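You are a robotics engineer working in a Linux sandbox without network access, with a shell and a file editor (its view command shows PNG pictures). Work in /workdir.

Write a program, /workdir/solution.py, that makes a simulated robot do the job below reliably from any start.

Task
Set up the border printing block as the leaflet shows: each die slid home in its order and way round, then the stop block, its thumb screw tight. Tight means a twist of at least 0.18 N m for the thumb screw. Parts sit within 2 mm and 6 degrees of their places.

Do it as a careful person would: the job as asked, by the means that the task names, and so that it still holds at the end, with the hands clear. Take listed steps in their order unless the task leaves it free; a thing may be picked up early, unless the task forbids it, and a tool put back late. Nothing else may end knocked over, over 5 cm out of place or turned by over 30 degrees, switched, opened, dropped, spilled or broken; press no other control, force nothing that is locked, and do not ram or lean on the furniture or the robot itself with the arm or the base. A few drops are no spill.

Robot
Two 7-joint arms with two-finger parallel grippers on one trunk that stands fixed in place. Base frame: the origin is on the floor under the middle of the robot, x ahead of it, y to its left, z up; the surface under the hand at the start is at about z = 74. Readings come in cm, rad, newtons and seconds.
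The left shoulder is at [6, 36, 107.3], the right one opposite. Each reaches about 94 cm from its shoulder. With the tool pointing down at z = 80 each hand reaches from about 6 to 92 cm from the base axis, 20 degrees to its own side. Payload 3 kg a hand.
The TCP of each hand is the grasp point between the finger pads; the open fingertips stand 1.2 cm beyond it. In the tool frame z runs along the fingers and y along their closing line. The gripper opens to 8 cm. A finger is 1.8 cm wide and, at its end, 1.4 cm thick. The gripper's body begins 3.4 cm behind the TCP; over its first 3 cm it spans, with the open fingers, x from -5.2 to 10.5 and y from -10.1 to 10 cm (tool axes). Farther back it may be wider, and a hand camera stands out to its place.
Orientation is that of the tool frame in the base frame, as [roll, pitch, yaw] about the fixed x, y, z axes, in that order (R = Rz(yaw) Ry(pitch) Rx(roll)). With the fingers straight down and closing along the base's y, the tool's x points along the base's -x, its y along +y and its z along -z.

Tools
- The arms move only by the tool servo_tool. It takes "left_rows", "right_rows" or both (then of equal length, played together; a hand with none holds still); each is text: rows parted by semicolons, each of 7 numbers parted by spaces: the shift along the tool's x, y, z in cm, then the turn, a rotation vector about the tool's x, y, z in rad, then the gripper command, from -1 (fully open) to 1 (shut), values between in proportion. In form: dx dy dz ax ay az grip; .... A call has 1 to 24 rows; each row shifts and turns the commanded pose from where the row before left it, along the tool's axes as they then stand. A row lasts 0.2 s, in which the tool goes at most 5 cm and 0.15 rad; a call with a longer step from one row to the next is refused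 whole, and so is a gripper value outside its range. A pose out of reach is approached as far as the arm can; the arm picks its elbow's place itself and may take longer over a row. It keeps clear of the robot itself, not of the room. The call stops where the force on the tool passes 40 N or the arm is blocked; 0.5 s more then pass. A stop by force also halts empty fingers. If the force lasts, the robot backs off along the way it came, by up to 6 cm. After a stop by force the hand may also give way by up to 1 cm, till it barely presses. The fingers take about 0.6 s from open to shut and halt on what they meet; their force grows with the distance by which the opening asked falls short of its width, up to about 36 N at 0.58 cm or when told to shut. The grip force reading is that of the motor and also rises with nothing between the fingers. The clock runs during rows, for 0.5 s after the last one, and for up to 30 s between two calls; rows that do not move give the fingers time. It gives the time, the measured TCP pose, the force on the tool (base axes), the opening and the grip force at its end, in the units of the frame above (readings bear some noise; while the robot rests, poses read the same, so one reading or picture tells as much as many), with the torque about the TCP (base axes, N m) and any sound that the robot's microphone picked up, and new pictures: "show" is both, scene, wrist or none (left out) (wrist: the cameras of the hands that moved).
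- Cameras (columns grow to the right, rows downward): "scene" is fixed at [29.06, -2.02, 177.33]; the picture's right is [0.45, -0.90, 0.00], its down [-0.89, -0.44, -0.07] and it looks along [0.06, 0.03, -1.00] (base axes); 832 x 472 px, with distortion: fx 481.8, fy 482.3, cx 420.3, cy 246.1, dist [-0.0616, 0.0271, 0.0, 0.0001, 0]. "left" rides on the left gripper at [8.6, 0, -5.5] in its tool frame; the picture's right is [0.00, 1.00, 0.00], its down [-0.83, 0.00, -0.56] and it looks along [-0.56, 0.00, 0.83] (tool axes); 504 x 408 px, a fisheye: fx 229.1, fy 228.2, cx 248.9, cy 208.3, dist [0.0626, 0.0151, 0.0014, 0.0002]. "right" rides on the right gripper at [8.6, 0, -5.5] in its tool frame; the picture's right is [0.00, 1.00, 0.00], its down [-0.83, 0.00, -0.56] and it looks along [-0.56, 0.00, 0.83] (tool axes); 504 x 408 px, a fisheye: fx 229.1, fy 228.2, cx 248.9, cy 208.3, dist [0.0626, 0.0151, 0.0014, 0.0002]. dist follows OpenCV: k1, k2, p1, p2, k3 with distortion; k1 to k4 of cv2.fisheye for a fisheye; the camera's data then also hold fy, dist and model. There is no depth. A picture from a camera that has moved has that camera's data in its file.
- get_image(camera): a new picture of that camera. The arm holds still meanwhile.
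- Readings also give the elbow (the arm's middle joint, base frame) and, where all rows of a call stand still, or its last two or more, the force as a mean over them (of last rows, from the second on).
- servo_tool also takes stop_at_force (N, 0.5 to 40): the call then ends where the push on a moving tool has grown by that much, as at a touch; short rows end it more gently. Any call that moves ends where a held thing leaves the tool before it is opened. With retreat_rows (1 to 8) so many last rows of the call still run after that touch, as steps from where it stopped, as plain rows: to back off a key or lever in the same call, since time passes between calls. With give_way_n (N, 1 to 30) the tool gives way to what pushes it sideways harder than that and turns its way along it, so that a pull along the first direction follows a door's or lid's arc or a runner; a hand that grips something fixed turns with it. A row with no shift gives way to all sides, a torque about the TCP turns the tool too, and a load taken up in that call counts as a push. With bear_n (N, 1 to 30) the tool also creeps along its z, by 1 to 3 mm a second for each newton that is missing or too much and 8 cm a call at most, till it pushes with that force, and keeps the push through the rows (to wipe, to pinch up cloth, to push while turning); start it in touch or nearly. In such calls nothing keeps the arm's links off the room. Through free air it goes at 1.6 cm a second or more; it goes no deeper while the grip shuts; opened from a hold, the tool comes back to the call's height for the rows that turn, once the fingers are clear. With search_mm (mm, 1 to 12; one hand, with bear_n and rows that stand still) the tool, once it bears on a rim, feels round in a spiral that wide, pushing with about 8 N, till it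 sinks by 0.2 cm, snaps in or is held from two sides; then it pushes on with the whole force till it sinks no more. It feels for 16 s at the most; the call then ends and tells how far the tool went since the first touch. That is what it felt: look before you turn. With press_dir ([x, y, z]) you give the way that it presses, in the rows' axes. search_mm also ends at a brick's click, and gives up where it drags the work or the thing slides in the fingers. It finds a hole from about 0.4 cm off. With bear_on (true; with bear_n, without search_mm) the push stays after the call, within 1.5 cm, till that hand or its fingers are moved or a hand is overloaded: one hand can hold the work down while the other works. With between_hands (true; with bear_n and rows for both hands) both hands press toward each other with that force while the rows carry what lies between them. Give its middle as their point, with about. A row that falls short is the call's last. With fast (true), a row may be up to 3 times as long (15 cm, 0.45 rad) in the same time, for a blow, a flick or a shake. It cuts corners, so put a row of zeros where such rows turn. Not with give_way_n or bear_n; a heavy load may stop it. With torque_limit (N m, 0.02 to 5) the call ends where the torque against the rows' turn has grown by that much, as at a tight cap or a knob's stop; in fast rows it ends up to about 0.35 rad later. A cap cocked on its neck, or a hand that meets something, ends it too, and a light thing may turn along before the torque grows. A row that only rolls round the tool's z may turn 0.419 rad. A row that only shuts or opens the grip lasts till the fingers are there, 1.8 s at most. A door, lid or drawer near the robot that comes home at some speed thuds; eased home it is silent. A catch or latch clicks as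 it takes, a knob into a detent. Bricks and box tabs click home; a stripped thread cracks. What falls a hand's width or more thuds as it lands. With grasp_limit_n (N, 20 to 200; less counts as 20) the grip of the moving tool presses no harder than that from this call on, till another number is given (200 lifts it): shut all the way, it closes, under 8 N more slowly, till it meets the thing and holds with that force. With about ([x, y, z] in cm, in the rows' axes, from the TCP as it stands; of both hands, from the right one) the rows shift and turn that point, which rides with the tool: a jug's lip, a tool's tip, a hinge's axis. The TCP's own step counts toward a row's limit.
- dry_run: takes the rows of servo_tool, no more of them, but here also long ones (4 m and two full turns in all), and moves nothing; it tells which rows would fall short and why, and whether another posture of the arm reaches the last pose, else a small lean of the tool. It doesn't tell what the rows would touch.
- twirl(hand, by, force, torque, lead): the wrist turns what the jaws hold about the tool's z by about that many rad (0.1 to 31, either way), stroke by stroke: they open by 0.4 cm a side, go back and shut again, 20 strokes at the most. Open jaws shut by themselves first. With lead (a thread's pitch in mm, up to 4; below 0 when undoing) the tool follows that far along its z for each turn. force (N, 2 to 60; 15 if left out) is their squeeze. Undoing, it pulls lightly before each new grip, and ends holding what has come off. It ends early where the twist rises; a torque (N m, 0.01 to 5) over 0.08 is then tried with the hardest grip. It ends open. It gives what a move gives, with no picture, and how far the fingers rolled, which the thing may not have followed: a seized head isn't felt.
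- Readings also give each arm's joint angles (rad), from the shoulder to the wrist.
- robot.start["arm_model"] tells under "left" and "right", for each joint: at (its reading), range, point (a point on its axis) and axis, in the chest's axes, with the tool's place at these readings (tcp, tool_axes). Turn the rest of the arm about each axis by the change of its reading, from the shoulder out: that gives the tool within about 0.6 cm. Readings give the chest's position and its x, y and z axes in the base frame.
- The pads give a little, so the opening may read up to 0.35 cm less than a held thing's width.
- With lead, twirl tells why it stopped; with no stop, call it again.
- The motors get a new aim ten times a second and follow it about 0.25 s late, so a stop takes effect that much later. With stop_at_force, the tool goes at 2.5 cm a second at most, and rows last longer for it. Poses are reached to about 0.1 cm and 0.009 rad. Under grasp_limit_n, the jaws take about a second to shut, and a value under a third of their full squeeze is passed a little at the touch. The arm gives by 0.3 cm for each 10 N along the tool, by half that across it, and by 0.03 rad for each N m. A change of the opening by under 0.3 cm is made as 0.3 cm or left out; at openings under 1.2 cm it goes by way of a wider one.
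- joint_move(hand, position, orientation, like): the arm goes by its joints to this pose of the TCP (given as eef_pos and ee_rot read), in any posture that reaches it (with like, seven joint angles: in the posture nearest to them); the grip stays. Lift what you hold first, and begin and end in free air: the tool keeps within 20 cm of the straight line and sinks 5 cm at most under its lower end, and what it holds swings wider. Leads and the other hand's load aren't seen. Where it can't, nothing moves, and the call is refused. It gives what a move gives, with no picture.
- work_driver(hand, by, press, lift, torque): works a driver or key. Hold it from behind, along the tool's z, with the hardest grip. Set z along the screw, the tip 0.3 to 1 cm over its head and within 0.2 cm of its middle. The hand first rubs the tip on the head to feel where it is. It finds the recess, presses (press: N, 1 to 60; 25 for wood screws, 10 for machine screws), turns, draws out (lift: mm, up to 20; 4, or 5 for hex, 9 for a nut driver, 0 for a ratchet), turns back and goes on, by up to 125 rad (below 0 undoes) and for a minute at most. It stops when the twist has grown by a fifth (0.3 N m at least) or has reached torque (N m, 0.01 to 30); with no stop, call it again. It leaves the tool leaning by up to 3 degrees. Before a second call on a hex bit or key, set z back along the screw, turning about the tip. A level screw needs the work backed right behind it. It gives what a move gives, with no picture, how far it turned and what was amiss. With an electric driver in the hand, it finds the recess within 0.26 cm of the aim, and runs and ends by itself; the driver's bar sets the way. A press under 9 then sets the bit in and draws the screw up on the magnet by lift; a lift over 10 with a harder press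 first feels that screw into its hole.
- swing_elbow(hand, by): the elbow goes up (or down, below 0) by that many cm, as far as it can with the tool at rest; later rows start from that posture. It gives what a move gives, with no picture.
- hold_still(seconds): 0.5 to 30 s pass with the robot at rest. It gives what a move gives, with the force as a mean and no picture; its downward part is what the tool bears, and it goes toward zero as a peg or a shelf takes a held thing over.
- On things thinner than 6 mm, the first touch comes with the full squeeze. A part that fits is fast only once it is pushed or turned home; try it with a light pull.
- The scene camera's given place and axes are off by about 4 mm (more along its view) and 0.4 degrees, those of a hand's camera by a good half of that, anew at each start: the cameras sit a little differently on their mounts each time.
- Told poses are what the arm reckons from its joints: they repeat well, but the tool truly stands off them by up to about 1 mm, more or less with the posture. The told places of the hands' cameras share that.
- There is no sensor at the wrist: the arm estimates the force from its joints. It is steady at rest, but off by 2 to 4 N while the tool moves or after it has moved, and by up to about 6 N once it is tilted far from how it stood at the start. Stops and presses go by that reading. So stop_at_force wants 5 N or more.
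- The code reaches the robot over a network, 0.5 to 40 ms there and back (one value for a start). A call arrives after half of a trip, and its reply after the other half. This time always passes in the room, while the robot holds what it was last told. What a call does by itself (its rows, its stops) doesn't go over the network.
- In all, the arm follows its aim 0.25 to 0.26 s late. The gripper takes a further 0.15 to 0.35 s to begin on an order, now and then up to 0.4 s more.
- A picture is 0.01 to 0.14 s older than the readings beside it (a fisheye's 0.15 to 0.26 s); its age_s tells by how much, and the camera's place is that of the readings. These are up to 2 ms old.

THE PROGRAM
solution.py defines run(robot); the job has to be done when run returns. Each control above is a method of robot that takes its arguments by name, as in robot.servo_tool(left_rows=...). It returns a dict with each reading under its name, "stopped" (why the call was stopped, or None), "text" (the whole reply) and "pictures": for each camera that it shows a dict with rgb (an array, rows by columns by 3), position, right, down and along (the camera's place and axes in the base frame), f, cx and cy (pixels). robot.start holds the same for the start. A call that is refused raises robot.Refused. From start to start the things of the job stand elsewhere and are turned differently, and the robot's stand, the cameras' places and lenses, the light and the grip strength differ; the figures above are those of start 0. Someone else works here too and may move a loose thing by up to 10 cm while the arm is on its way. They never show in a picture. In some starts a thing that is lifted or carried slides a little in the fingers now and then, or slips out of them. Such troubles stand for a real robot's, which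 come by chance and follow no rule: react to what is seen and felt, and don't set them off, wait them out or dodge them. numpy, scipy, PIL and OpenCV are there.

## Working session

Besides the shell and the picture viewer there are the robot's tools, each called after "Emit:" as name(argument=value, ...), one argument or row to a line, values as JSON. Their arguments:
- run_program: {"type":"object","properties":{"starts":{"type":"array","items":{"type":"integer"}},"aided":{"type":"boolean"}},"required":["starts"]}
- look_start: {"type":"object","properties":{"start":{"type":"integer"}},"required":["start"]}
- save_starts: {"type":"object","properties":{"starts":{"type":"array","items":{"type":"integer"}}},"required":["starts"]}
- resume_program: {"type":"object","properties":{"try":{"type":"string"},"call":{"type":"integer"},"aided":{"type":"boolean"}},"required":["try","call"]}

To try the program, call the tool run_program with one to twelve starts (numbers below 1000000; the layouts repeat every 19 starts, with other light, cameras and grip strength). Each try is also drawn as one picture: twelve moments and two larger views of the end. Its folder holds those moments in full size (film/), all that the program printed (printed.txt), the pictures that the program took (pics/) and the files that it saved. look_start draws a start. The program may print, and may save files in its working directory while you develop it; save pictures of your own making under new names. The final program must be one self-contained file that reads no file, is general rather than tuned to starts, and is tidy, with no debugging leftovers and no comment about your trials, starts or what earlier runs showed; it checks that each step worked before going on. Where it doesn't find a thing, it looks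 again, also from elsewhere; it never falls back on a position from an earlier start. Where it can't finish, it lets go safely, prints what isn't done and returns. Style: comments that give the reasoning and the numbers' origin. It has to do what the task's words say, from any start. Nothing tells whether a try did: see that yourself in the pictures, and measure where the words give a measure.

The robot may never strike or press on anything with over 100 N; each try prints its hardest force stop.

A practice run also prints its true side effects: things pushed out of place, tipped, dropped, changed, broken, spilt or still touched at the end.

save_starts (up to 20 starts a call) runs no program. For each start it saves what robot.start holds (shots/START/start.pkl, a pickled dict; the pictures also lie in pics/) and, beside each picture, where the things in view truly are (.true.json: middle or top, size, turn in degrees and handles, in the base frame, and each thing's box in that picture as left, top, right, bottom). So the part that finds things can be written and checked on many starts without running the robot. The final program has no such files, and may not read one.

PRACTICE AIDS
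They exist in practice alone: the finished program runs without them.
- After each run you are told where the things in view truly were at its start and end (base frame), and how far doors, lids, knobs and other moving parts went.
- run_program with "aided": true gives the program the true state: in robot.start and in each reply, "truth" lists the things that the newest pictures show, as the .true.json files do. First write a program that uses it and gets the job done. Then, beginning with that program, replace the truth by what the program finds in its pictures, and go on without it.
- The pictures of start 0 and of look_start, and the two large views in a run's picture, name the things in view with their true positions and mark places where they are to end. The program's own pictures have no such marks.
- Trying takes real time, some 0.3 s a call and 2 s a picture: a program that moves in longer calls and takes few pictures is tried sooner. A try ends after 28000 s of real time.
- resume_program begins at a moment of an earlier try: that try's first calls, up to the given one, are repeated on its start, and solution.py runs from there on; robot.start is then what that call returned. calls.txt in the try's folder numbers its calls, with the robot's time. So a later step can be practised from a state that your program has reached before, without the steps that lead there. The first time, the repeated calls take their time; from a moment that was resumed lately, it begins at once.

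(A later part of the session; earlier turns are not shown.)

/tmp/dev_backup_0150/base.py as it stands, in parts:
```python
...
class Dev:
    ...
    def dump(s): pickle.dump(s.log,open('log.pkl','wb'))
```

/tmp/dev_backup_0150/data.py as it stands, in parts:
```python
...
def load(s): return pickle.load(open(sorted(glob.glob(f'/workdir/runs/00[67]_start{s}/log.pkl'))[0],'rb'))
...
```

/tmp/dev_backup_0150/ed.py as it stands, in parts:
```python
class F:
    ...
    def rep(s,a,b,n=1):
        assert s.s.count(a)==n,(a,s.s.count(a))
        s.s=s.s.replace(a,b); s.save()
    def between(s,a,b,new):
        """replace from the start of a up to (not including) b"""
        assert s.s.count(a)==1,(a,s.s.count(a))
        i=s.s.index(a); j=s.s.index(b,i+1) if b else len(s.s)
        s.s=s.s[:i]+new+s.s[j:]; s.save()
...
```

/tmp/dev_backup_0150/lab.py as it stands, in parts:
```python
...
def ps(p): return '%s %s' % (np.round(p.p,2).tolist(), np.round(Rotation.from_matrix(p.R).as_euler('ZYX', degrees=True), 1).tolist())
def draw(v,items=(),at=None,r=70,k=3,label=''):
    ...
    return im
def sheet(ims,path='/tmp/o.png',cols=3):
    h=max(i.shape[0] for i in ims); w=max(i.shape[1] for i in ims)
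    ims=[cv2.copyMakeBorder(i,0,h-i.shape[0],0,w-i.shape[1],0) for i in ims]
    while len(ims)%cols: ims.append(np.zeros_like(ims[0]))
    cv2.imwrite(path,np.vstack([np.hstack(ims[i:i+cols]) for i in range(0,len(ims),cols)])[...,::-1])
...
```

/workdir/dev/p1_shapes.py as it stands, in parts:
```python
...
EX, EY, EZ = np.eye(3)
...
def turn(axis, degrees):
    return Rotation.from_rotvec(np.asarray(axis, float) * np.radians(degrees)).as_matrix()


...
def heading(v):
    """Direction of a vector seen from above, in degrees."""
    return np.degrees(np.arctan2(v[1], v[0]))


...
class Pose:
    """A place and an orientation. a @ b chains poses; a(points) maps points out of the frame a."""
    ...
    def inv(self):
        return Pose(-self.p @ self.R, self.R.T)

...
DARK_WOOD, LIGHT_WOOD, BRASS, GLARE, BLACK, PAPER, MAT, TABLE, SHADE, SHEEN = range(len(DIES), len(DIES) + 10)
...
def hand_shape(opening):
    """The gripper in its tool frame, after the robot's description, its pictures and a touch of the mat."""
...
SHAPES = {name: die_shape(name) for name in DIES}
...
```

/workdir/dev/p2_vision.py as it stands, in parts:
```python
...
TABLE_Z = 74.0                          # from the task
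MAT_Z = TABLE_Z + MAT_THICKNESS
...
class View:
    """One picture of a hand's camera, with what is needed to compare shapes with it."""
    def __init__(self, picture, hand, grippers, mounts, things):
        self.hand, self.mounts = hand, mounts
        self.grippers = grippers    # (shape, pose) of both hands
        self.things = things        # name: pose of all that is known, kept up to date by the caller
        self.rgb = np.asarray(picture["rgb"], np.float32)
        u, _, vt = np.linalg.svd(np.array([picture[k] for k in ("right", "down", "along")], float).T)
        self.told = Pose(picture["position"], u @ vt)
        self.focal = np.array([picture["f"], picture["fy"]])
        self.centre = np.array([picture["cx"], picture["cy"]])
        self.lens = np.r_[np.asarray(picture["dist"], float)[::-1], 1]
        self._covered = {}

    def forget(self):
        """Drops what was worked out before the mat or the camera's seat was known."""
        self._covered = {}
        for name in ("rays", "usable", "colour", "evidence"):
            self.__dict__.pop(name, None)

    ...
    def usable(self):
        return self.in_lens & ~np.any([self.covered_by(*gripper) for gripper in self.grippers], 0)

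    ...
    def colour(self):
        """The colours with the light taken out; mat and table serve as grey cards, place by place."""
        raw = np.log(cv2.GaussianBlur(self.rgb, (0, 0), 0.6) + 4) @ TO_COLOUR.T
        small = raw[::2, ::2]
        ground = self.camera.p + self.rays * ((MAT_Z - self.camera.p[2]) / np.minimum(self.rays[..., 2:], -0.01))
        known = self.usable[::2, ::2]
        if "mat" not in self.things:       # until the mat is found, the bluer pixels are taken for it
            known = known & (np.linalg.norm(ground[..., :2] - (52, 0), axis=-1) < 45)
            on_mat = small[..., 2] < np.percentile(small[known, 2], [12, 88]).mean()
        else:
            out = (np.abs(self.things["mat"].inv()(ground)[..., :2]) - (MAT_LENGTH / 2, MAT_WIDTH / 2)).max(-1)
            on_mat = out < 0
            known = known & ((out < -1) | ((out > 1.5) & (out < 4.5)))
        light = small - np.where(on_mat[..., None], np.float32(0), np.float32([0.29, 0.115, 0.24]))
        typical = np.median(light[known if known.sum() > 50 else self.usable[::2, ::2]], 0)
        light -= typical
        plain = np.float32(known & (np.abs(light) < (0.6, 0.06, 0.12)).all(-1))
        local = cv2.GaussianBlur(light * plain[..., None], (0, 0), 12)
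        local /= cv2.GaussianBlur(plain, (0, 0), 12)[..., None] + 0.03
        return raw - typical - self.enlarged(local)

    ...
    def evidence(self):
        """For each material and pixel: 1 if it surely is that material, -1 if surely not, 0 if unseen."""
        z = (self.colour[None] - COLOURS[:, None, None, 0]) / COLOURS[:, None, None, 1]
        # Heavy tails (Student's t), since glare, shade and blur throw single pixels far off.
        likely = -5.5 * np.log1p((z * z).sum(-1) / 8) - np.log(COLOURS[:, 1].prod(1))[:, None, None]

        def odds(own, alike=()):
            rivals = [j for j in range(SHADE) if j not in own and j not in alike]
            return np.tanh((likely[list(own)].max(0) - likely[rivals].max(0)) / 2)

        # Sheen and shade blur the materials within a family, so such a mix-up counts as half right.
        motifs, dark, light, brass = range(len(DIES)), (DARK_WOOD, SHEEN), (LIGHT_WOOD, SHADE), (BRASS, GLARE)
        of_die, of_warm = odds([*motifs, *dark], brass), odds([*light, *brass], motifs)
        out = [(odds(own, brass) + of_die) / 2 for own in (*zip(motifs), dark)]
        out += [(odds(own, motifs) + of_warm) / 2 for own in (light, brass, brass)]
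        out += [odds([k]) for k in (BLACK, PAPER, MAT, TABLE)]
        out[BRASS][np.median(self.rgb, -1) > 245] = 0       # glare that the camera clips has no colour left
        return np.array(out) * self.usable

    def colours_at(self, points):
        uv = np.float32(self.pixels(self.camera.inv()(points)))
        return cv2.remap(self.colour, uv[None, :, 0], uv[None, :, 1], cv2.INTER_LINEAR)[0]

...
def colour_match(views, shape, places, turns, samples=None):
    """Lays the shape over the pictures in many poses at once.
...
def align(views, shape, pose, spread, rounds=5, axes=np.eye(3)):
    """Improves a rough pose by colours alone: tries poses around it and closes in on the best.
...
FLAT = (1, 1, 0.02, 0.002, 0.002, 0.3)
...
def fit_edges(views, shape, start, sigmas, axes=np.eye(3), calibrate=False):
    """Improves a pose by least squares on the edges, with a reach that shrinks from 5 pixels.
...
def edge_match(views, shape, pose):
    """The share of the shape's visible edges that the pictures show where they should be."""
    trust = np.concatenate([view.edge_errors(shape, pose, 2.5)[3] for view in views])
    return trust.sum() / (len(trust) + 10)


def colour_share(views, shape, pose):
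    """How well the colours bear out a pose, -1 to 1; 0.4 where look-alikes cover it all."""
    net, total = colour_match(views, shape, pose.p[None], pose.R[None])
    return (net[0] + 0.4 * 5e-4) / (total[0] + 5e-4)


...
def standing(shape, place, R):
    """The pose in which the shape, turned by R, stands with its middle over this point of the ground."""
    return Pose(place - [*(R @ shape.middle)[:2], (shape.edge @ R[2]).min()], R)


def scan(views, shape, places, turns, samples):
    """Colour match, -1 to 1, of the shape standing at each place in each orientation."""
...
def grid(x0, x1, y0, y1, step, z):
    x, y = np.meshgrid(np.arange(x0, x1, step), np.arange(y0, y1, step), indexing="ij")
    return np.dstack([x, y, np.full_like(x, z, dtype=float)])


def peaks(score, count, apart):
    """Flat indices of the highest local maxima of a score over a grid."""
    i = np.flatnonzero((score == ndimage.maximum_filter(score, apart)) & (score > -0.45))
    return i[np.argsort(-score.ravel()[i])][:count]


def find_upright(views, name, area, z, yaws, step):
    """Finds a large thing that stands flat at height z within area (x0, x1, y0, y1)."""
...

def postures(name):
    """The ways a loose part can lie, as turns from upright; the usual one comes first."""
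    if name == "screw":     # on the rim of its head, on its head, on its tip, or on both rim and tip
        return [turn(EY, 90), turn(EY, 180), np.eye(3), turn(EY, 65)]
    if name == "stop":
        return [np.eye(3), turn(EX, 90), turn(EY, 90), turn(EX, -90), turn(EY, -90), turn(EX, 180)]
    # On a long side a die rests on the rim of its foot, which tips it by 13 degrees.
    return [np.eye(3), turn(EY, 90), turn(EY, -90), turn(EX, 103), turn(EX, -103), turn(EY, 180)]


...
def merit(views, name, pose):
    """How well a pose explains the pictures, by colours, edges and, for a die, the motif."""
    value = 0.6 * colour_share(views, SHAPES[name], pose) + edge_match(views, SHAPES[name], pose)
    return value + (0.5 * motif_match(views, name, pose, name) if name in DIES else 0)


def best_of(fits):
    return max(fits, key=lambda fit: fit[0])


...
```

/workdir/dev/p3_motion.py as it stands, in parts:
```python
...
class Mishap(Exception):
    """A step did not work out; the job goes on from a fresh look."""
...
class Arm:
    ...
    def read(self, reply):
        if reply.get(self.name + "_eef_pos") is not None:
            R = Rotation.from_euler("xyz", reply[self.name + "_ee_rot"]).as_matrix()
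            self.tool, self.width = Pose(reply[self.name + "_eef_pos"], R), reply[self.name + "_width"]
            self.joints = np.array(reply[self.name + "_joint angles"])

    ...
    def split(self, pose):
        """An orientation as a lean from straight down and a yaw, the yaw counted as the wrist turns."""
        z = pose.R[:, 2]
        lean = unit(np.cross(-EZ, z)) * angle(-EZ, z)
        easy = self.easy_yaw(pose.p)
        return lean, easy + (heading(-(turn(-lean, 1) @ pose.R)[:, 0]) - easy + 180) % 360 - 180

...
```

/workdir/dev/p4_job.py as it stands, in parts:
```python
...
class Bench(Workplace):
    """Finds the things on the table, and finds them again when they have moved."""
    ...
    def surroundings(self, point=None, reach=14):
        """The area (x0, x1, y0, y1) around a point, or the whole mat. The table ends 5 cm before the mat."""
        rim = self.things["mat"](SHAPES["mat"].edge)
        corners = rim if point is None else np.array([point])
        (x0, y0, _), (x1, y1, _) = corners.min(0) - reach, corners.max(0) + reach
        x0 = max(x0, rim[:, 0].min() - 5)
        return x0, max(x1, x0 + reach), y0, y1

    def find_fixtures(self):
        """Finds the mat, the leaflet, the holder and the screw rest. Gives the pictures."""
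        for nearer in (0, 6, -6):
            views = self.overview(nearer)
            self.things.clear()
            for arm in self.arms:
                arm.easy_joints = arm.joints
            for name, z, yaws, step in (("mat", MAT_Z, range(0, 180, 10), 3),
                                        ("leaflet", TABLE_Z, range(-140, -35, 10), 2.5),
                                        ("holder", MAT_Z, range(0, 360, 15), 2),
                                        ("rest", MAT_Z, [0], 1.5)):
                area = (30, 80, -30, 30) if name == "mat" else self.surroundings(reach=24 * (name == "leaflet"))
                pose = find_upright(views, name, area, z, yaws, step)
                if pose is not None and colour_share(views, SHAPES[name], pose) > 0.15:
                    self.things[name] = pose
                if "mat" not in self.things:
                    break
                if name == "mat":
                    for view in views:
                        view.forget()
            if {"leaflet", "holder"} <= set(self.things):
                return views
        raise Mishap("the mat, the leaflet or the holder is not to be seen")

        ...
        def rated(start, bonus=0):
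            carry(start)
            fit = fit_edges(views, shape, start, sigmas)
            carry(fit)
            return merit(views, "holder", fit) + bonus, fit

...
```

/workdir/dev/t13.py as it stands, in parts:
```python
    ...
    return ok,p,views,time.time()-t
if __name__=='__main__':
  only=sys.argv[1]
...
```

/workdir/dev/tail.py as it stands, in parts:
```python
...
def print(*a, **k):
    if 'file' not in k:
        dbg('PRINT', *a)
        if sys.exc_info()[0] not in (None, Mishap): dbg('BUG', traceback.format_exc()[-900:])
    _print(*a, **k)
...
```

```bash
cd /workdir; cat runs/034_start102/pics/002_left.json; echo; cat > dev/t17.py <<'EOF'
"""Overview from a run's own pictures (no hooks needed)."""
import json,sys,time
exec(open('/workdir/dev/lab.py').read())
CAMR=np.array([[0,1,0],[-0.83,0,-0.56],[-0.56,0,0.83]],float).T
CAMR=CAMR/np.linalg.norm(CAMR,axis=0)
CAM=Pose((8.6,0,-5.5),CAMR)
def pic(path):
    j=json.load(open(path[:-4]+'.json')); j['rgb']=cv2.imread(path)[...,::-1]; return j
def wrist_pics(run):
    return [p for p in sorted(glob.glob('/workdir/runs/%s/pics/*.png'%run)) if 'scene' not in p and not os.path.basename(p).startswith('000')]
def overview(run,first=0,things=None):
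    ps_=wrist_pics(run)[first:first+8]
    things={} if things is None else things
    mounts={'left':np.zeros(6),'right':np.zeros(6)}
    views=[]
    for a,b in zip(ps_[::2],ps_[1::2]):
        P=[pic(a),pic(b)]
        tools=[]
        for p in P:
            u,_,vt=np.linalg.svd(np.array([p[k] for k in ('right','down','along')],float).T)
            tools.append((hand_shape(8.0),Pose(p['position'],u@vt)@CAM.inv()))
        for p,n in zip(P,('left','right')): views.append(View(p,n,tools,mounts,things))
    return views
EOF
python3 - <<'EOF'
exec(open('/workdir/dev/t17.py').read())
vs=overview('034_start102'); th=vs[0].things
th['mat']=find_upright(vs,'mat',(30,80,-30,30),MAT_Z,range(0,180,10),3); print(ps(th['mat']))
for v in vs: v.forget()
class B: things=th
area=Bench.surroundings(B,reach=24); print(area)
p=find_upright(vs,'leaflet',area,TABLE_Z,range(-140,-35,10),2.5); print(ps(p),colour_share(vs,SHAPES['leaflet'],p),edge_match(vs,SHAPES['leaflet'],p))
t=Pose((81.7,-9.1,74),turn(EZ,-87))
t=fit_edges(vs,SHAPES['leaflet'],t,FLAT); print(ps(t),colour_share(vs,SHAPES['leaflet'],t),edge_match(vs,SHAPES['leaflet'],t))
ims=[draw(v,[('leaflet',p),('leaflet',t)],k=1) for v in vs[:4]]
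ims+=[np.uint8(np.dstack([v.evidence[PAPER],v.evidence[TABLE],v.evidence[MAT]]).clip(0,1)*255) for v in vs[:4]]
sheet(ims,'/tmp/o.png',4)
EOF
```

```text
{"position": [49.47, 30.0, 109.93], "right": [0.0031, 1.0, 0.0024], "down": [0.8249, -0.0039, 0.5654], "along": [0.5654, 0.0002, -0.8249], "f": 229.1, "cx": 248.9, "cy": 208.3, "fy": 228.2, "dist": [0.0626, 0.0151, 0.0014, 0.0002], "model": "fisheye", "age_s": 0.169}
[57.19, -3.88, 74.63] [89.9, -0.2, 0.5]
(np.float64(35.64427894418085), np.float64(97.7344455383896), np.float64(-61.90595948657944), np.float64(54.13628705994552))
[24.67, 28.85, 74.0] [-83.0, 0.1, 0.0] 0.26347118677651354 0.053663582165424384
[81.1, -9.24, 73.99] [-86.4, 0.2, -0.0] -0.05124929928555131 0.295822812457059
```

View /tmp/o.png

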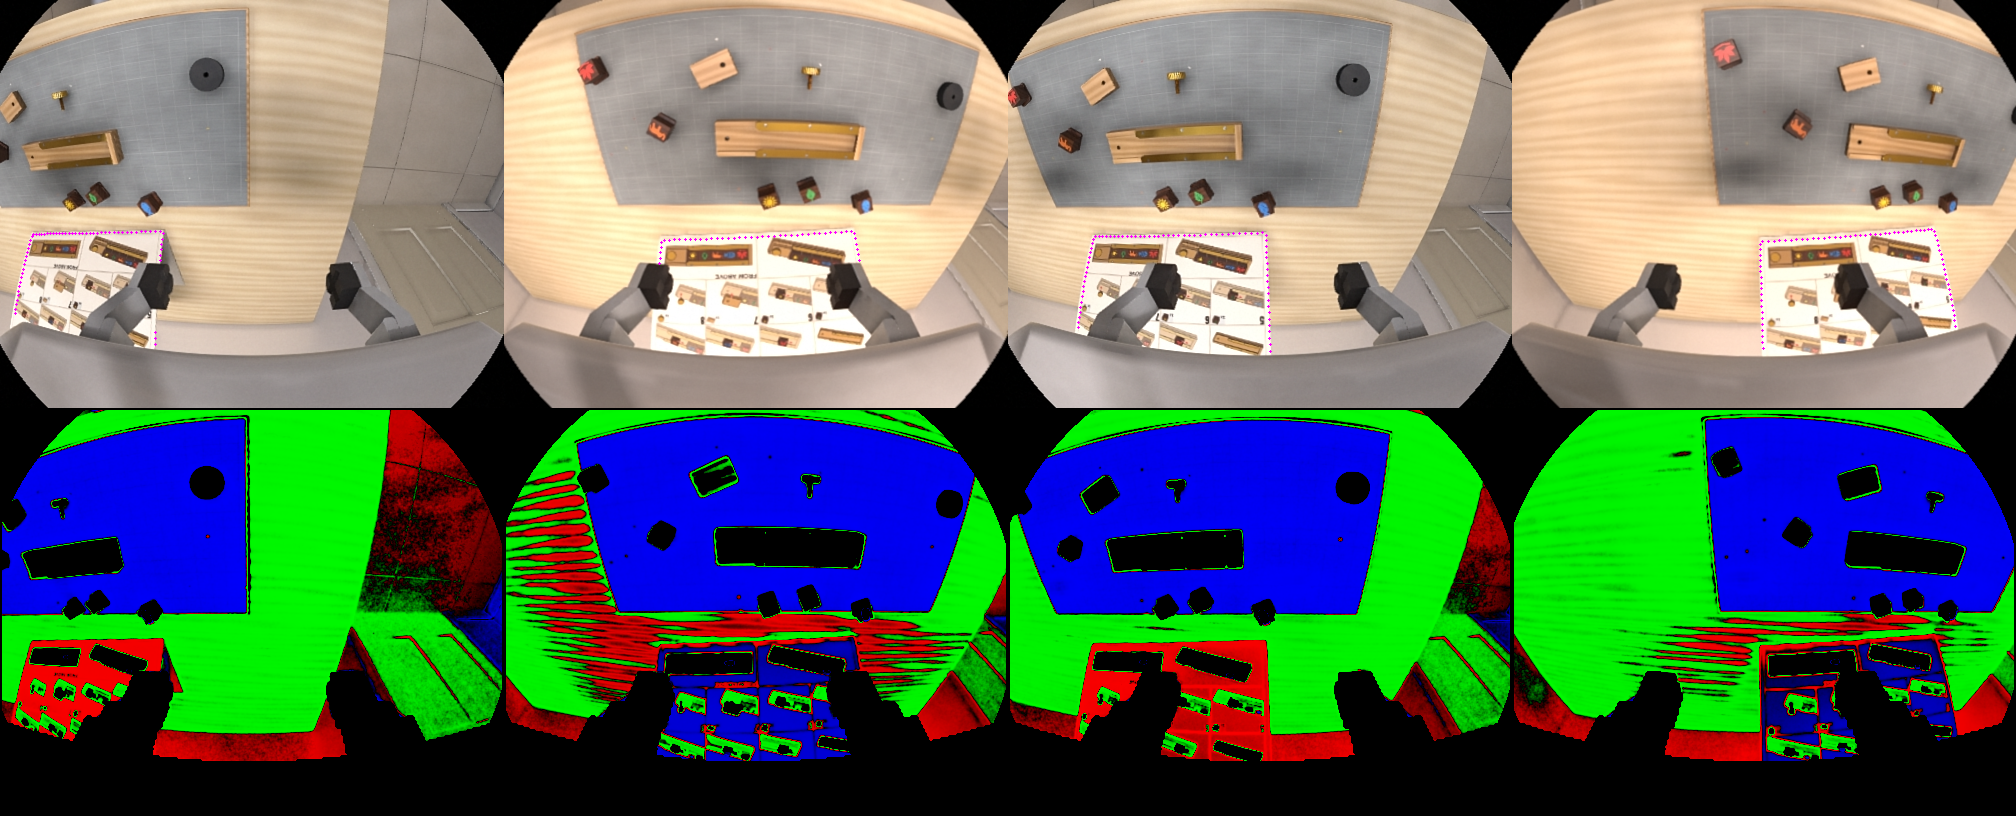

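```bash
cd /workdir; nproc; ls shots | wc -l; ls runs | wc -l; cat > dev/t18.py <<'EOF'
import glob,cv2,numpy as np,os
seen={}
for d in sorted(glob.glob('/workdir/runs/*_start*'))+glob.glob('/workdir/shots/*'):
    s=int(os.path.basename(d).split('start')[-1])
    fs=glob.glob(d+'/pics/000_left.png')+glob.glob(d+'/pics/000_right.png')
    if s in seen or len(fs)<2: continue
    r=[]
    for f in fs:
        im=cv2.imread(f)[:330,40:464]
        r+= [(im.max(-1)>250).mean(),(im.min(-1)>240).mean()]
    seen[s]=(r,d)
print(len(seen))
for s,(r,d) in sorted(seen.items(),key=lambda kv:-max(kv[1][0][0],kv[1][0][2]))[:25]: print(s,np.round(r,3),d[-14:])
EOF
python3 dev/t18.py; python3 - <<'EOF'
import cv2,numpy as np
im=cv2.imread('/workdir/runs/034_start102/pics/003_right.png')[...,::-1]
for y,x in((220,250),(215,200),(200,60),(280,60),(240,260),(270,290),(300,270),(340,250),(100,250),(70,210)): print((y,x),im[y-1:y+2,x-1:x+2].reshape(-1,3).mean(0).round())
EOF
```

```text
2
19
120
101
69 [0.002 0.    0.346 0.029] ns/026_start69
106 [0.32  0.035 0.021 0.008] s/034_start106
12 [0.    0.    0.319 0.05 ] rkdir/shots/12
102 [0.122 0.055 0.306 0.023] s/034_start102
30 [0.267 0.031 0.    0.   ] ns/007_start30
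104 [0.074 0.018 0.267 0.084] s/034_start104
37 [0.237 0.045 0.051 0.011] ns/007_start37
97 [0.216 0.034 0.08  0.002] ns/033_start97
65 [0.208 0.038 0.    0.   ] ns/025_start65
13 [0.204 0.02  0.    0.   ] ns/011_start13
42 [0.187 0.019 0.007 0.   ] ns/014_start42
3 [0.175 0.036 0.047 0.02 ] uns/008_start3
105 [0.172 0.    0.044 0.   ] s/034_start105
27 [0.    0.    0.151 0.026] ns/006_start27
9 [0.149 0.    0.008 0.   ] orkdir/shots/9
17 [0.091 0.037 0.137 0.005] rkdir/shots/17
23 [0.113 0.048 0.027 0.008] ns/006_start23
80 [0.108 0.015 0.    0.   ] ns/028_start80
75 [0.105 0.027 0.045 0.016] ns/027_start75
26 [0.103 0.01  0.    0.   ] ns/006_start26
63 [0.    0.    0.084 0.018] ns/025_start63
49 [0.077 0.013 0.001 0.002] ns/017_start49
55 [0.069 0.016 0.076 0.052] ns/020_start55
85 [0.075 0.063 0.049 0.   ] ns/030_start85
21 [0.    0.    0.068 0.045] ns/006_start21
(220, 250) [255. 254. 206.]
(215, 200) [255. 245. 194.]
(200, 60) [255. 239. 188.]
(280, 60) [254. 217. 171.]
(240, 260) [255. 255. 242.]
(270, 290) [254. 255. 245.]
(300, 270) [255. 255. 247.]
(340, 250) [243. 226. 204.]
(100, 250) [153. 146. 141.]
(70, 210) [246. 189. 144.]
```

```bash
cd /workdir; cat > dev/t19.py <<'EOF'
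"""Fixtures on all overviews. usage: t19.py part tag [gain]"""
exec(open('/workdir/dev/t17.py').read())
def runs():
    out={}
    for d in sorted(glob.glob('/workdir/runs/*_start*')):
        r=os.path.basename(d); w=wrist_pics(r)
        if len(w)<8: continue
        try: a,b=[json.load(open(p[:-4]+'.json'))['position'] for p in (w[0],w[7])]
        except Exception: continue
        if np.allclose(a,(49.4,30,110),atol=1) and np.allclose(b,(29.4,-10,110),atol=1): out[int(r.split('start')[1])]=r
    return dict(sorted(out.items()))
def expose(vs,gain):
    for v in vs: v.rgb=np.minimum(v.rgb*gain,255).astype(np.float32)
def fixtures(r,gain=1):
    vs=overview(r); expose(vs,gain)
    b=Bench.__new__(Bench); b.things=vs[0].things; b.arms=[]; 
    def ov(nearer):
        if nearer: raise Mishap('again')
        return vs
    b.overview=ov
    try: b.find_fixtures()
    except Mishap: pass
    return vs,b.things
if __name__=='__main__' and len(sys.argv)>2:
    res={}; gain=float(sys.argv[3]) if len(sys.argv)>3 else 1
    R=list(runs().items())
    if len(sys.argv)>4: R=[x for x in R if str(x[0]) in sys.argv[4].split(',')]
    for s,r in R[int(sys.argv[1])::2]:
        t=time.process_time(); vs,th=fixtures(r,gain)
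        res[s]={n:(p.p,heading(p.R[:,0]),colour_share(vs,SHAPES[n],p),edge_match(vs,SHAPES[n],p)) for n,p in th.items()}
        res[s]['t']=time.process_time()-t
        pickle.dump(res,open('/tmp/fx_%s_%s.pkl'%(sys.argv[2],sys.argv[1]),'wb'))
EOF
python3 -c "
import sys; sys.argv=['x']
exec(open('/workdir/dev/t19.py').read()); print(list(runs()))"
(timeout 560 python3 dev/t19.py 0 old & timeout 560 python3 dev/t19.py 1 old; wait)
cat > dev/fx.py <<'EOF'
import pickle,sys,numpy as np,glob
def load(tag):
    r={}
    for f in glob.glob('/tmp/fx_%s_?.pkl'%tag): r.update(pickle.load(open(f,'rb')))
    return dict(sorted(r.items()))
if __name__=='__main__':
    r=load(sys.argv[1]); print(len(r),'time',np.mean([x['t'] for x in r.values()]).round(1))
    for n in ('mat','leaflet','holder','rest'):
        miss=[s for s in r if n not in r[s]]
        c=sorted((round(float(x[n][2]),2),s) for s,x in r.items() if n in x); e=sorted((round(float(x[n][3]),2),s) for s,x in r.items() if n in x)
        print(n,'missing',miss,'\n  colour',c[:6],'med',c[len(c)//2][0],'\n  edge',e[:6],'med',e[len(e)//2][0])
    by={}
    for s,x in r.items():
        if 'leaflet' in x: by.setdefault(s%19,[]).append((s,*np.round(x['leaflet'][0][:2],1).tolist(),round(x['leaflet'][1])))
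    for k in sorted(by):
        a=np.array(by[k]); m=np.median(a,0); print(k,m[1:].round(1),'n',len(a),'off',[tuple(b) for b in by[k] if np.abs(np.array(b)-m)[1:].max()>1.01])
EOF
python3 dev/fx.py old
```

```text
[0, 3, 5, 8, 13, 19, 20, 21, 22, 23, 24, 25, 26, 27, 28, 29, 30, 31, 32, 33, 34, 35, 36, 37, 39, 42, 44, 45, 47, 48, 49, 50, 52, 53, 54, 55, 56, 57, 58, 59, 60, 61, 62, 63, 64, 65, 66, 67, 68, 69, 70, 71, 72, 73, 74, 75, 76, 77, 78, 79, 80, 81, 82, 83, 84, 85, 86, 87, 88, 89, 90, 91, 92, 93, 94, 95, 96, 97, 98, 99, 100, 101, 102, 103, 104, 105, 106]
74 time 14.9
mat missing [] 
  colour [(0.63, 30), (0.64, 49), (0.65, 37), (0.66, 3), (0.67, 33), (0.67, 59)] med 0.77 
  edge [(0.2, 26), (0.23, 52), (0.23, 62), (0.24, 91), (0.25, 24), (0.25, 53)] med 0.33
leaflet missing [] 
  colour [(0.2, 82), (0.21, 3), (0.3, 37), (0.32, 26), (0.37, 42), (0.39, 33)] med 0.44 
  edge [(0.26, 33), (0.28, 71), (0.28, 85), (0.29, 26), (0.29, 56), (0.3, 20)] med 0.38
holder missing [] 
  colour [(0.55, 85), (0.56, 67), (0.59, 29), (0.59, 62), (0.61, 52), (0.62, 28)] med 0.69 
  edge [(0.17, 52), (0.2, 33), (0.22, 28), (0.22, 67), (0.23, 29), (0.25, 20)] med 0.33
rest missing [] 
  colour [(0.6, 26), (0.61, 3), (0.65, 55), (0.66, 52), (0.67, 31), (0.67, 93)] med 0.76 
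  edge [(0.27, 52), (0.3, 24), (0.32, 71), (0.33, 33), (0.33, 56), (0.33, 62)] med 0.42
0 [ 71.1  -1.9 -93. ] n 4 off []
1 [ 81.1   9.4 -83. ] n 4 off []
2 [ 84.3   0.1 -84. ] n 3 off []
3 [ 68.7  -6.4 -84.5] n 4 off []
4 [ 70.4  -6.7 -88. ] n 4 off []
5 [ 72.3   0.8 -74. ] n 4 off []
6 [ 81.1  -4.8 -94. ] n 4 off []
7 [ 80.   -9.4 -87. ] n 4 off []
8 [ 86.  -10.8 -86. ] n 4 off []
9 [ 70.5  -3.  -88. ] n 4 off []
10 [ 66.4   3.3 -92. ] n 4 off []
11 [ 86.4 -23.8 -78. ] n 4 off []
12 [ 72.8 -12.9 -87. ] n 4 off []
13 [ 85.7   1.1 -99. ] n 4 off []
14 [ 79.2 -13.6 -86. ] n 4 off []
15 [ 65.8  -1.2 -83. ] n 4 off []
16 [  76.4   -4.4 -107. ] n 4 off []
17 [ 78.8 -11.1 -96. ] n 4 off []
18 [  74.1  -13.4 -101. ] n 3 off []
```

```bash
cd /workdir; cat dev/ed.py; python3 - <<'EOF'
import re
def sub(path,a,b):
    s=open(path).read(); assert s.count(a)==1,(path,a,s.count(a)); open(path,'w').write(s.replace(a,b))
P2='/workdir/dev/p2_vision.py'; P4='/workdir/dev/p4_job.py'
sub(P2,'''        self.lens = np.r_[np.asarray(picture["dist"], float)[::-1], 1]
''','''        self.lens = np.r_[np.asarray(picture["dist"], float)[::-1], 1]
        self.clipped = self.rgb.max(-1) > 250       # the hue of these pixels is false
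''')
sub(P2,'''        known = self.usable[::2, ::2]
''','''        known = (self.usable & ~self.clipped)[::2, ::2]
''')
sub(P2,'''        out[BRASS][np.median(self.rgb, -1) > 245] = 0       # glare that the camera clips has no colour left
        return np.array(out) * self.usable
''','''        out[BRASS][np.median(self.rgb, -1) > 245] = 0       # glare that the camera clips has no colour left
        # A bright camera clips paper to white; the table is yellow, so its blue stays under 215.
        white = np.clip((self.rgb.min(-1)[self.clipped] - 220) / 15, -1, 1)
        out[PAPER][self.clipped], out[TABLE][self.clipped], out[MAT][self.clipped] = white, -white, -1
        return np.array(out) * self.usable
''')
EOF
grep -n "def find_fixtures" -A26 dev/p*.py | head -5; grep -n "find_upright" dev/p*.py
```

```text
class F:
    def __init__(s,p): s.p='/workdir/dev/'+p; s.s=open(s.p).read()
    def rep(s,a,b,n=1):
        assert s.s.count(a)==n,(a,s.s.count(a))
        s.s=s.s.replace(a,b); s.save()
    def between(s,a,b,new):
        """replace from the start of a up to (not including) b"""
        assert s.s.count(a)==1,(a,s.s.count(a))
        i=s.s.index(a); j=s.s.index(b,i+1) if b else len(s.s)
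        s.s=s.s[:i]+new+s.s[j:]; s.save()
    def save(s): open(s.p,'w').write(s.s)
dev/p4_job.py:41:    def find_fixtures(self):
dev/p4_job.py-42-        """Finds the mat, the leaflet, the holder and the screw rest. Gives the pictures."""
dev/p4_job.py-43-        for nearer in (0, 6, -6):
dev/p4_job.py-44-            views = self.overview(nearer)
dev/p4_job.py-45-            self.things.clear()
dev/p2_vision.py:347:def find_upright(views, name, area, z, yaws, step):
dev/p4_job.py:53:                pose = find_upright(views, name, area, z, yaws, step)
dev/p4_job.py:157:            moved = find_upright(views, "holder", self.surroundings(last.p), MAT_Z, yaws, 1.5)
```

Emit:
save_starts(
  starts=[200,201,202,203,204,205,206,207,208,209,210,211,212,213,214,215,216,217,218,219],
)

```text
shots/200: start.pkl, pics/000_scene.true.json, pics/000_right.true.json, pics/000_left.true.json
shots/201: start.pkl, pics/000_scene.true.json, pics/000_right.true.json, pics/000_left.true.json
shots/202: start.pkl, pics/000_scene.true.json, pics/000_right.true.json, pics/000_left.true.json
shots/203: start.pkl, pics/000_scene.true.json, pics/000_right.true.json, pics/000_left.true.json
shots/204: start.pkl, pics/000_scene.true.json, pics/000_right.true.json, pics/000_left.true.json
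shots/205: start.pkl, pics/000_scene.true.json, pics/000_right.true.json, pics/000_left.true.json
shots/206: start.pkl, pics/000_scene.true.json, pics/000_right.true.json, pics/000_left.true.json
shots/207: start.pkl, pics/000_scene.true.json, pics/000_right.true.json, pics/000_left.true.json
shots/208: start.pkl, pics/000_scene.true.json, pics/000_right.true.json, pics/000_left.true.json
shots/209: start.pkl, pics/000_scene.true.json, pics/000_right.true.json, pics/000_left.true.json
shots/210: start.pkl, pics/000_scene.true.json, pics/000_right.true.json, pics/000_left.true.json
shots/211: start.pkl, pics/000_scene.true.json, pics/000_right.true.json, pics/000_left.true.json
shots/212: start.pkl, pics/000_scene.true.json, pics/000_right.true.json, pics/000_left.true.json
shots/213: start.pkl, pics/000_scene.true.json, pics/000_right.true.json, pics/000_left.true.json
shots/214: start.pkl, pics/000_scene.true.json, pics/000_right.true.json, pics/000_left.true.json
shots/215: start.pkl, pics/000_scene.true.json, pics/000_right.true.json, pics/000_left.true.json
shots/216: start.pkl, pics/000_scene.true.json, pics/000_right.true.json, pics/000_left.true.json
shots/217: start.pkl, pics/000_scene.true.json, pics/000_right.true.json, pics/000_left.true.json
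shots/218: start.pkl, pics/000_scene.true.json, pics/000_right.true.json, pics/000_left.true.json
shots/219: start.pkl, pics/000_scene.true.json, pics/000_right.true.json, pics/000_left.true.json
```

```bash
cd /workdir; python3 - <<'EOF'
exec(open('/workdir/dev/ed.py').read())
f=F('p2_vision.py')
f.rep('''        # A bright camera clips paper to white; the table is yellow, so its blue stays under 215.
        white = np.clip((self.rgb.min(-1)[self.clipped] - 220) / 15, -1, 1)
''','''        # Where a bright camera clips, green - blue still tells the paper (0.07 or less) from the table (0.19).
        white = np.clip((0.13 - self.colour[self.clipped] @ (0, -0.5, 1)) / 0.03, -1, 1)
''')
f.between('''def find_upright(''','''def postures(''','''def find_upright(views, name, area, z, yaws, step):
    """Finds a large thing that stands flat at height z within area (x0, x1, y0, y1), or gives None."""
    shape = SHAPES[name]
    places = grid(*area, step, z)
    turns = np.array([turn(EZ, yaw) for yaw in yaws])
    score = scan(views, shape, places.reshape(-1, 3), turns, 150)
    found = []
    for i in peaks(score.max(1).reshape(places.shape[:2]), 3, 5):
        rough = [align(views, shape, standing(shape, places.reshape(-1, 3)[i], R), (step, step, 0, 0, 0, 0.1), 7)
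                 for R in turns[np.argsort(-score[i])[:3]]]
        _, pose = best_of((colour_match(views, shape, p.p[None], p.R[None])[0][0], p) for p in rough)
        pose = fit_edges(views, shape, pose, FLAT)
        # Right fits show 0.17 of their edges or more, patches that merely have the colours 0.05.
        if edge_match(views, shape, pose) > 0.1 and colour_share(views, shape, pose) > 0.1:
            found.append((colour_match(views, shape, pose.p[None], pose.R[None])[0][0], pose))
    return best_of(found)[1] if found else None


''')
f=F('p4_job.py')
f.rep('''                if pose is not None and colour_share(views, SHAPES[name], pose) > 0.15:
''','''                if pose is not None:
''')
EOF
sed -n 140,185p dev/p4_job.py
cat > dev/light.py <<'EOF'
"""Camera statistics of start pictures, to pick hard lights."""
import glob,cv2,numpy as np,os,sys
S={}
for d in sorted(glob.glob('/workdir/runs/*_start*'))+glob.glob('/workdir/shots/*'):
    s=int(os.path.basename(d).split('start')[-1])
    fs=glob.glob(d+'/pics/000_left.png')+glob.glob(d+'/pics/000_right.png')
    if s in S or len(fs)<2: continue
    r=[]
    for f in fs:
        im=cv2.imread(f).astype(np.float32); a=im[:330,40:464]; body=im[375:400,200:300]
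        l=np.log(body.reshape(-1,3).mean(0)+4)
        g=im.mean(-1); noise=(body.mean(-1)-cv2.GaussianBlur(body.mean(-1),(0,0),2)).std()/body.mean()
        gx=np.abs(np.diff(g[:330,40:464],axis=1)); g3=np.abs(g[:330,43:464]-g[:330,40:461])
        r.append(dict(clip=(a.max(-1)>250).mean(),white=(a.min(-1)>235).mean(),level=np.percentile(a.mean(-1),70),rg=l[2]-l[1],yb=(l[2]+l[1])/2-l[0],noise=noise,sharp=np.percentile(gx,99.8)/np.percentile(g3,99.8)))
    S[s]=r
print(len(S))
for k in S[0][0]:
    v=sorted((round(float(c[k]),3),s) for s,r in S.items() for c in r)
    print(k,'low',v[:5],'\n    high',v[::-1][:6])
EOF
python3 dev/light.py
```

```text
        def carry(holder):      # what is in it goes along
            self.things.update({name: holder @ pose for name, pose in riders.items()}, holder=holder)

        def rated(start, bonus=0):
            carry(start)
            fit = fit_edges(views, shape, start, sigmas)
            carry(fit)
            return merit(views, "holder", fit) + bonus, fit

        starts = [last @ Pose(-x * EX) for x in np.arange(0.4, pushed + 0.5, 0.4)]
        heights = (0, -0.3, 0.3, -0.6, 0.6) if sigmas[2] > 0.1 else (0,)       # as an unknown camera sees it
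        starts += [align(views, shape, last.moved(z * EZ), (0.5, 0.5, 0, 0, 0, 0.03)) for z in heights]
        score, pose = best_of([rated(last, 0.02)] + [rated(start) for start in starts])
        if score < 0.5:
            for name in riders:
                del self.things[name]
            yaws = heading(last.R[:, 0]) + np.arange(-45, 50, 10)
            moved = find_upright(views, "holder", self.surroundings(last.p), MAT_Z, yaws, 1.5)
            if moved is not None:
                score, pose = best_of([(score, pose), rated(moved, -0.05)])
        carry(pose if score > 0.22 else old)        # in the hand's shade a right fit scores down to 0.3
        if score <= 0.22:
            raise Mishap("the holder is not where it was")
        return pose

    def with_seated(self, name, views, fits):
        """Picks the best of a part's fits. Where it could be seated in the holder, it most likely is."""
        score, pose = best_of(fits)
        # A right fit scores about 0.8, and 1.1 for a die that shows its motif.
        if score > 0.2 and (score < 0.85 or pose.R[2, 2] < 0.7 if name in DIES else score < 0.7):
            score, pose = best_of([(score, pose), overturn(views, name, pose, self.things)])
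        x, y, _ = self.things["holder"].inv()(pose(SHAPES[name].middle))
        if name == "screw":
            likely = np.hypot(x - HOLE, y) < 1.5
            starts = [Pose((HOLE, 0, SCREW_SEAT + z)) for z in np.arange(0, 1.3, 0.2)]
        else:
            likely = abs(x) < 12 and abs(y) < 2
            starts = [standing(SHAPES[name], np.array([x + dx, 0, FLOOR]), turn(EZ, yaw))
                      for dx in np.arange(-1.6, 1.7, 0.4) for yaw in (0, 180)]
        if likely:
            seated_score, seated = fit_seated(views, name, [self.things["holder"] @ start for start in starts])
            if seated_score + 0.12 > score:
                return seated
        return pose

    def spot(self, name, views, area, passes=(False, True)):
121
clip low [(0.0, 0), (0.0, 2), (0.0, 4), (0.0, 5), (0.0, 6)] 
    high [(0.349, 202), (0.346, 69), (0.32, 106), (0.319, 12), (0.306, 102), (0.267, 104)]
white low [(0.0, 0), (0.0, 2), (0.0, 4), (0.0, 5), (0.0, 5)] 
    high [(0.095, 104), (0.08, 205), (0.065, 85), (0.06, 102), (0.059, 55), (0.054, 12)]
level low [(116.0, 71), (121.333, 6), (121.333, 33), (128.667, 95), (129.333, 32)] 
    high [(229.333, 12), (229.0, 69), (227.333, 106), (220.667, 37), (218.667, 104), (218.333, 30)]
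rg low [(-0.111, 68), (-0.086, 11), (-0.079, 85), (-0.052, 10), (-0.05, 209)] 
    high [(0.325, 105), (0.131, 210), (0.128, 219), (0.122, 95), (0.122, 33), (0.12, 217)]
yb low [(-0.111, 11), (-0.085, 68), (-0.079, 10), (-0.068, 85), (-0.063, 15)] 
    high [(0.358, 105), (0.199, 219), (0.193, 45), (0.182, 31), (0.173, 22), (0.172, 100)]
noise low [(0.004, 37), (0.004, 55), (0.004, 60), (0.004, 69), (0.005, 5)] 
    high [(0.17, 212), (0.122, 92), (0.118, 17), (0.095, 61), (0.085, 85), (0.084, 59)]
sharp low [(0.387, 59), (0.39, 26), (0.393, 26), (0.395, 70), (0.395, 203)] 
    high [(1.019, 1), (1.0, 1), (0.69, 57), (0.679, 81), (0.666, 213), (0.634, 34)]
```

```bash
cd /workdir; python3 - <<'EOF'
exec(open('/workdir/dev/ed.py').read())
f=F('p2_vision.py')
f.between('''def find_upright(''','''def postures(''','''def find_upright(views, name, area, z, yaws, step):
    """Searches an area (x0, x1, y0, y1) for a large thing that stands flat at height z.

    Gives the likely poses, those that the most pixels bear out first.
    """
    def support(pose):
        return colour_match(views, shape, pose.p[None], pose.R[None])[0][0]

    shape = SHAPES[name]
    places = grid(*area, step, z)
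    turns = np.array([turn(EZ, yaw) for yaw in yaws])
    score = scan(views, shape, places.reshape(-1, 3), turns, 150)
    found = []
    for i in peaks(score.max(1).reshape(places.shape[:2]), 2, 5):
        starts = [standing(shape, places.reshape(-1, 3)[i], R) for R in turns[np.argsort(-score[i])[:3]]]
        found.append(max((align(views, shape, s, (step, step, 0, 0, 0, 0.1), 7) for s in starts), key=support))
    return [fit_edges(views, shape, pose, FLAT) for pose in sorted(found, key=support, reverse=True)]


''')
f=F('p4_job.py')
f.rep('''                pose = find_upright(views, name, area, z, yaws, step)
                if pose is not None:
                    self.things[name] = pose
''','''                for pose in find_upright(views, name, area, z, yaws, step):
                    # Right fits show over 0.15 of their edges; a patch that only has the colours, 0.05.
                    if min(edge_match(views, SHAPES[name], pose), colour_share(views, SHAPES[name], pose)) > 0.1:
                        self.things[name] = pose
                        break
''')
f.rep('''            if moved is not None:
                score, pose = best_of([(score, pose), rated(moved, -0.05)])
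''','''            score, pose = best_of([(score, pose)] + [rated(start, -0.05) for start in moved])
''')
EOF
rm -f /tmp/fx_new*; (timeout 570 python3 dev/t19.py 0 new 1 102,3,82,37,26,42,33,69,106,104,105,30,52,71,85,97,65,13,59,68,95,100 & timeout 570 python3 dev/t19.py 1 new 1 102,3,82,37,26,42,33,69,106,104,105,30,52,71,85,97,65,13,59,68,95,100; wait); python3 dev/fx.py new
```

```text
22 time 15.1
mat missing [] 
  colour [(0.67, 26), (0.67, 33), (0.67, 59), (0.68, 52), (0.68, 65), (0.68, 106)] med 0.73 
  edge [(0.2, 102), (0.23, 52), (0.25, 105), (0.26, 104), (0.27, 26), (0.27, 33)] med 0.31
leaflet missing [] 
  colour [(0.32, 82), (0.35, 3), (0.39, 37), (0.39, 52), (0.39, 71), (0.41, 33)] med 0.46 
  edge [(0.25, 100), (0.26, 33), (0.28, 71), (0.28, 85), (0.29, 26), (0.31, 69)] med 0.37
holder missing [] 
  colour [(0.53, 104), (0.54, 105), (0.55, 85), (0.59, 102), (0.61, 52), (0.62, 42)] med 0.68 
  edge [(0.17, 52), (0.2, 33), (0.22, 105), (0.26, 102), (0.27, 3), (0.27, 71)] med 0.3
rest missing [] 
  colour [(0.57, 3), (0.6, 26), (0.6, 102), (0.61, 105), (0.65, 52), (0.67, 106)] med 0.75 
  edge [(0.27, 52), (0.28, 106), (0.29, 102), (0.32, 71), (0.33, 33), (0.33, 95)] med 0.39
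0 [ 71.   -1.6 -94. ] n 1 off []
2 [ 84.1   0.2 -84. ] n 2 off []
3 [ 68.7  -6.  -84. ] n 1 off []
4 [ 70.1  -6.5 -88. ] n 1 off []
5 [ 71.9   0.7 -74. ] n 1 off []
6 [ 81.1  -4.8 -94. ] n 1 off []
7 [ 80.1  -9.4 -87.5] n 2 off []
8 [ 86.1 -10.9 -86. ] n 1 off []
9 [ 70.3  -2.8 -87.5] n 2 off []
10 [ 66.5   3.2 -92. ] n 1 off []
11 [ 86.5 -23.8 -78. ] n 3 off []
12 [ 72.4 -12.9 -87. ] n 1 off []
13 [ 85.6   1.1 -99. ] n 1 off []
14 [ 79.1 -13.6 -86. ] n 3 off []
18 [  74.   -13.2 -101. ] n 1 off []
```

```bash
cd /workdir; python3 - <<'EOF'
exec(open('/workdir/dev/ed.py').read())
f=F('p2_vision.py')
f.between('''def find_upright(''','''def postures(''','''def find_upright(views, name, area, z, yaws, step):
    """Searches an area (x0, x1, y0, y1) for a large thing that stands flat at height z. Gives likely poses."""
    shape = SHAPES[name]
    places = grid(*area, step, z)
    turns = np.array([turn(EZ, yaw) for yaw in yaws])
    score = scan(views, shape, places.reshape(-1, 3), turns, 150)
    found = []
    for i in peaks(score.max(1).reshape(places.shape[:2]), 2, 5):
        starts = [standing(shape, places.reshape(-1, 3)[i], R) for R in turns[np.argsort(-score[i])[:3]]]
        poses = [align(views, shape, start, (step, step, 0, 0, 0, 0.1), 7) for start in starts]
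        _, pose = best_of((colour_match(views, shape, p.p[None], p.R[None])[0][0], p) for p in poses)
        found.append(fit_edges(views, shape, pose, FLAT))
    return found


''')
f=F('p4_job.py')
f.between('''                for pose in find_upright(views, name, area, z, yaws, step):
''','''                if "mat" not in self.things:
''','''                fits = [(merit(views, name, pose), pose) for pose in find_upright(views, name, area, z, yaws, step)]
                # Right fits score 0.5 and more; a patch that has the colours but not the edges, about 0.2.
                if fits and best_of(fits)[0] > 0.35:
                    self.things[name] = best_of(fits)[1]
''')
EOF
awk 'length>116{print FILENAME": "FNR": "length}' dev/p?_*.py; rm -f /tmp/fx_new*; (python3 dev/t19.py 0 new  & python3 dev/t19.py 1 new ; wait); python3 dev/fx.py new > /tmp/fx_new.txt
```

```text
Still running in the background as job /tmp/bash_jobs.1000/321553dd3c19 (pid 9861).
```

```bash
cd /workdir; cat /tmp/fx_new.txt | head -14; grep -v "off \[\]" /tmp/fx_new.txt | grep off; python3 - <<'EOF'
import sys; sys.path.insert(0,'/workdir/dev')
from fx import *
a,b=load('old'),load('new')
for s in a:
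    for n in ('mat','leaflet','holder','rest'):
        d=np.linalg.norm(a[s][n][0]-b[s][n][0]); t=abs((a[s][n][1]-b[s][n][1]+90)%180-90) if n=='mat' else abs((a[s][n][1]-b[s][n][1]+180)%360-180)
        if d>0.4 or (t>1 and n!='rest'): print(s,n,round(d,2),round(t,1))
print('holder yaw',sorted(round(x['holder'][1]) for x in b.values())[::20])
print('merit',{n:round(min(0.6*x[n][2]+x[n][3] for x in b.values()),2) for n in ('mat','leaflet','holder','rest')})
EOF
rm -f /tmp/fx_g*; L=102,3,82,37,69,106,104,30,97,65,13,42;  (timeout 500 python3 dev/t19.py 0 g 1.15 $L & timeout 500 python3 dev/t19.py 1 g 1.15 $L; wait); python3 dev/fx.py g
```

```text
87 time 15.2
mat missing [] 
  colour [(0.61, 103), (0.67, 26), (0.67, 33), (0.67, 59), (0.68, 52), (0.68, 65)] med 0.77 
  edge [(0.2, 102), (0.22, 94), (0.23, 52), (0.23, 62), (0.24, 91), (0.25, 24)] med 0.32
leaflet missing [] 
  colour [(0.32, 82), (0.35, 3), (0.37, 103), (0.38, 94), (0.39, 37), (0.39, 52)] med 0.45 
  edge [(0.25, 100), (0.26, 33), (0.28, 71), (0.28, 85), (0.29, 26), (0.29, 56)] med 0.38
holder missing [] 
  colour [(0.53, 104), (0.54, 105), (0.55, 85), (0.56, 67), (0.59, 29), (0.59, 62)] med 0.68 
  edge [(0.17, 52), (0.2, 33), (0.22, 28), (0.22, 67), (0.22, 105), (0.23, 29)] med 0.33
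rest missing [] 
  colour [(0.57, 3), (0.6, 26), (0.6, 102), (0.61, 105), (0.65, 52), (0.65, 55)] med 0.75 
  edge [(0.27, 52), (0.28, 106), (0.29, 102), (0.3, 24), (0.32, 71), (0.33, 33)] med 0.42
0 [ 71.   -1.8 -93. ] n 5 off []
26 mat 0.66 0.0
holder yaw [-90, -90, -90, -90, -90]
merit {'mat': np.float64(0.63), 'leaflet': np.float64(0.51), 'holder': np.float64(0.53), 'rest': np.float64(0.65)}
12 time 13.5
mat missing [] 
  colour [(0.37, 106), (0.46, 37), (0.48, 97), (0.51, 102), (0.53, 30), (0.54, 104)] med 0.55 
  edge [(0.19, 102), (0.25, 104), (0.26, 37), (0.26, 97), (0.29, 13), (0.3, 69)] med 0.31
leaflet missing [30, 106] 
  colour [(0.06, 82), (0.17, 102), (0.21, 37), (0.21, 104), (0.26, 97), (0.27, 42)] med 0.27 
  edge [(0.3, 37), (0.31, 69), (0.33, 102), (0.36, 42), (0.39, 65), (0.4, 3)] med 0.4
holder missing [] 
  colour [(0.36, 104), (0.51, 42), (0.52, 102), (0.54, 37), (0.61, 106), (0.63, 3)] med 0.64 
  edge [(0.27, 102), (0.28, 106), (0.29, 3), (0.3, 42), (0.31, 69), (0.34, 37)] med 0.37
rest missing [] 
  colour [(0.58, 3), (0.61, 102), (0.67, 106), (0.72, 69), (0.73, 104), (0.74, 30)] med 0.75 
  edge [(0.29, 106), (0.3, 102), (0.39, 30), (0.4, 104), (0.44, 69), (0.46, 42)] med 0.47
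2 [ 83.9   0.2 -84. ] n 1 off []
3 [ 68.7  -6.  -84. ] n 1 off []
4 [ 70.   -6.5 -88. ] n 1 off []
6 [ 80.9  -4.7 -94. ] n 1 off []
7 [ 80.3  -9.2 -87. ] n 1 off []
8 [ 86.1 -10.8 -86. ] n 1 off []
9 [ 70.   -2.8 -87. ] n 1 off []
12 [ 72.4 -12.9 -87. ] n 1 off []
13 [ 85.6   1.1 -99. ] n 1 off []
18 [  74.1  -13.4 -101. ] n 1 off []
```

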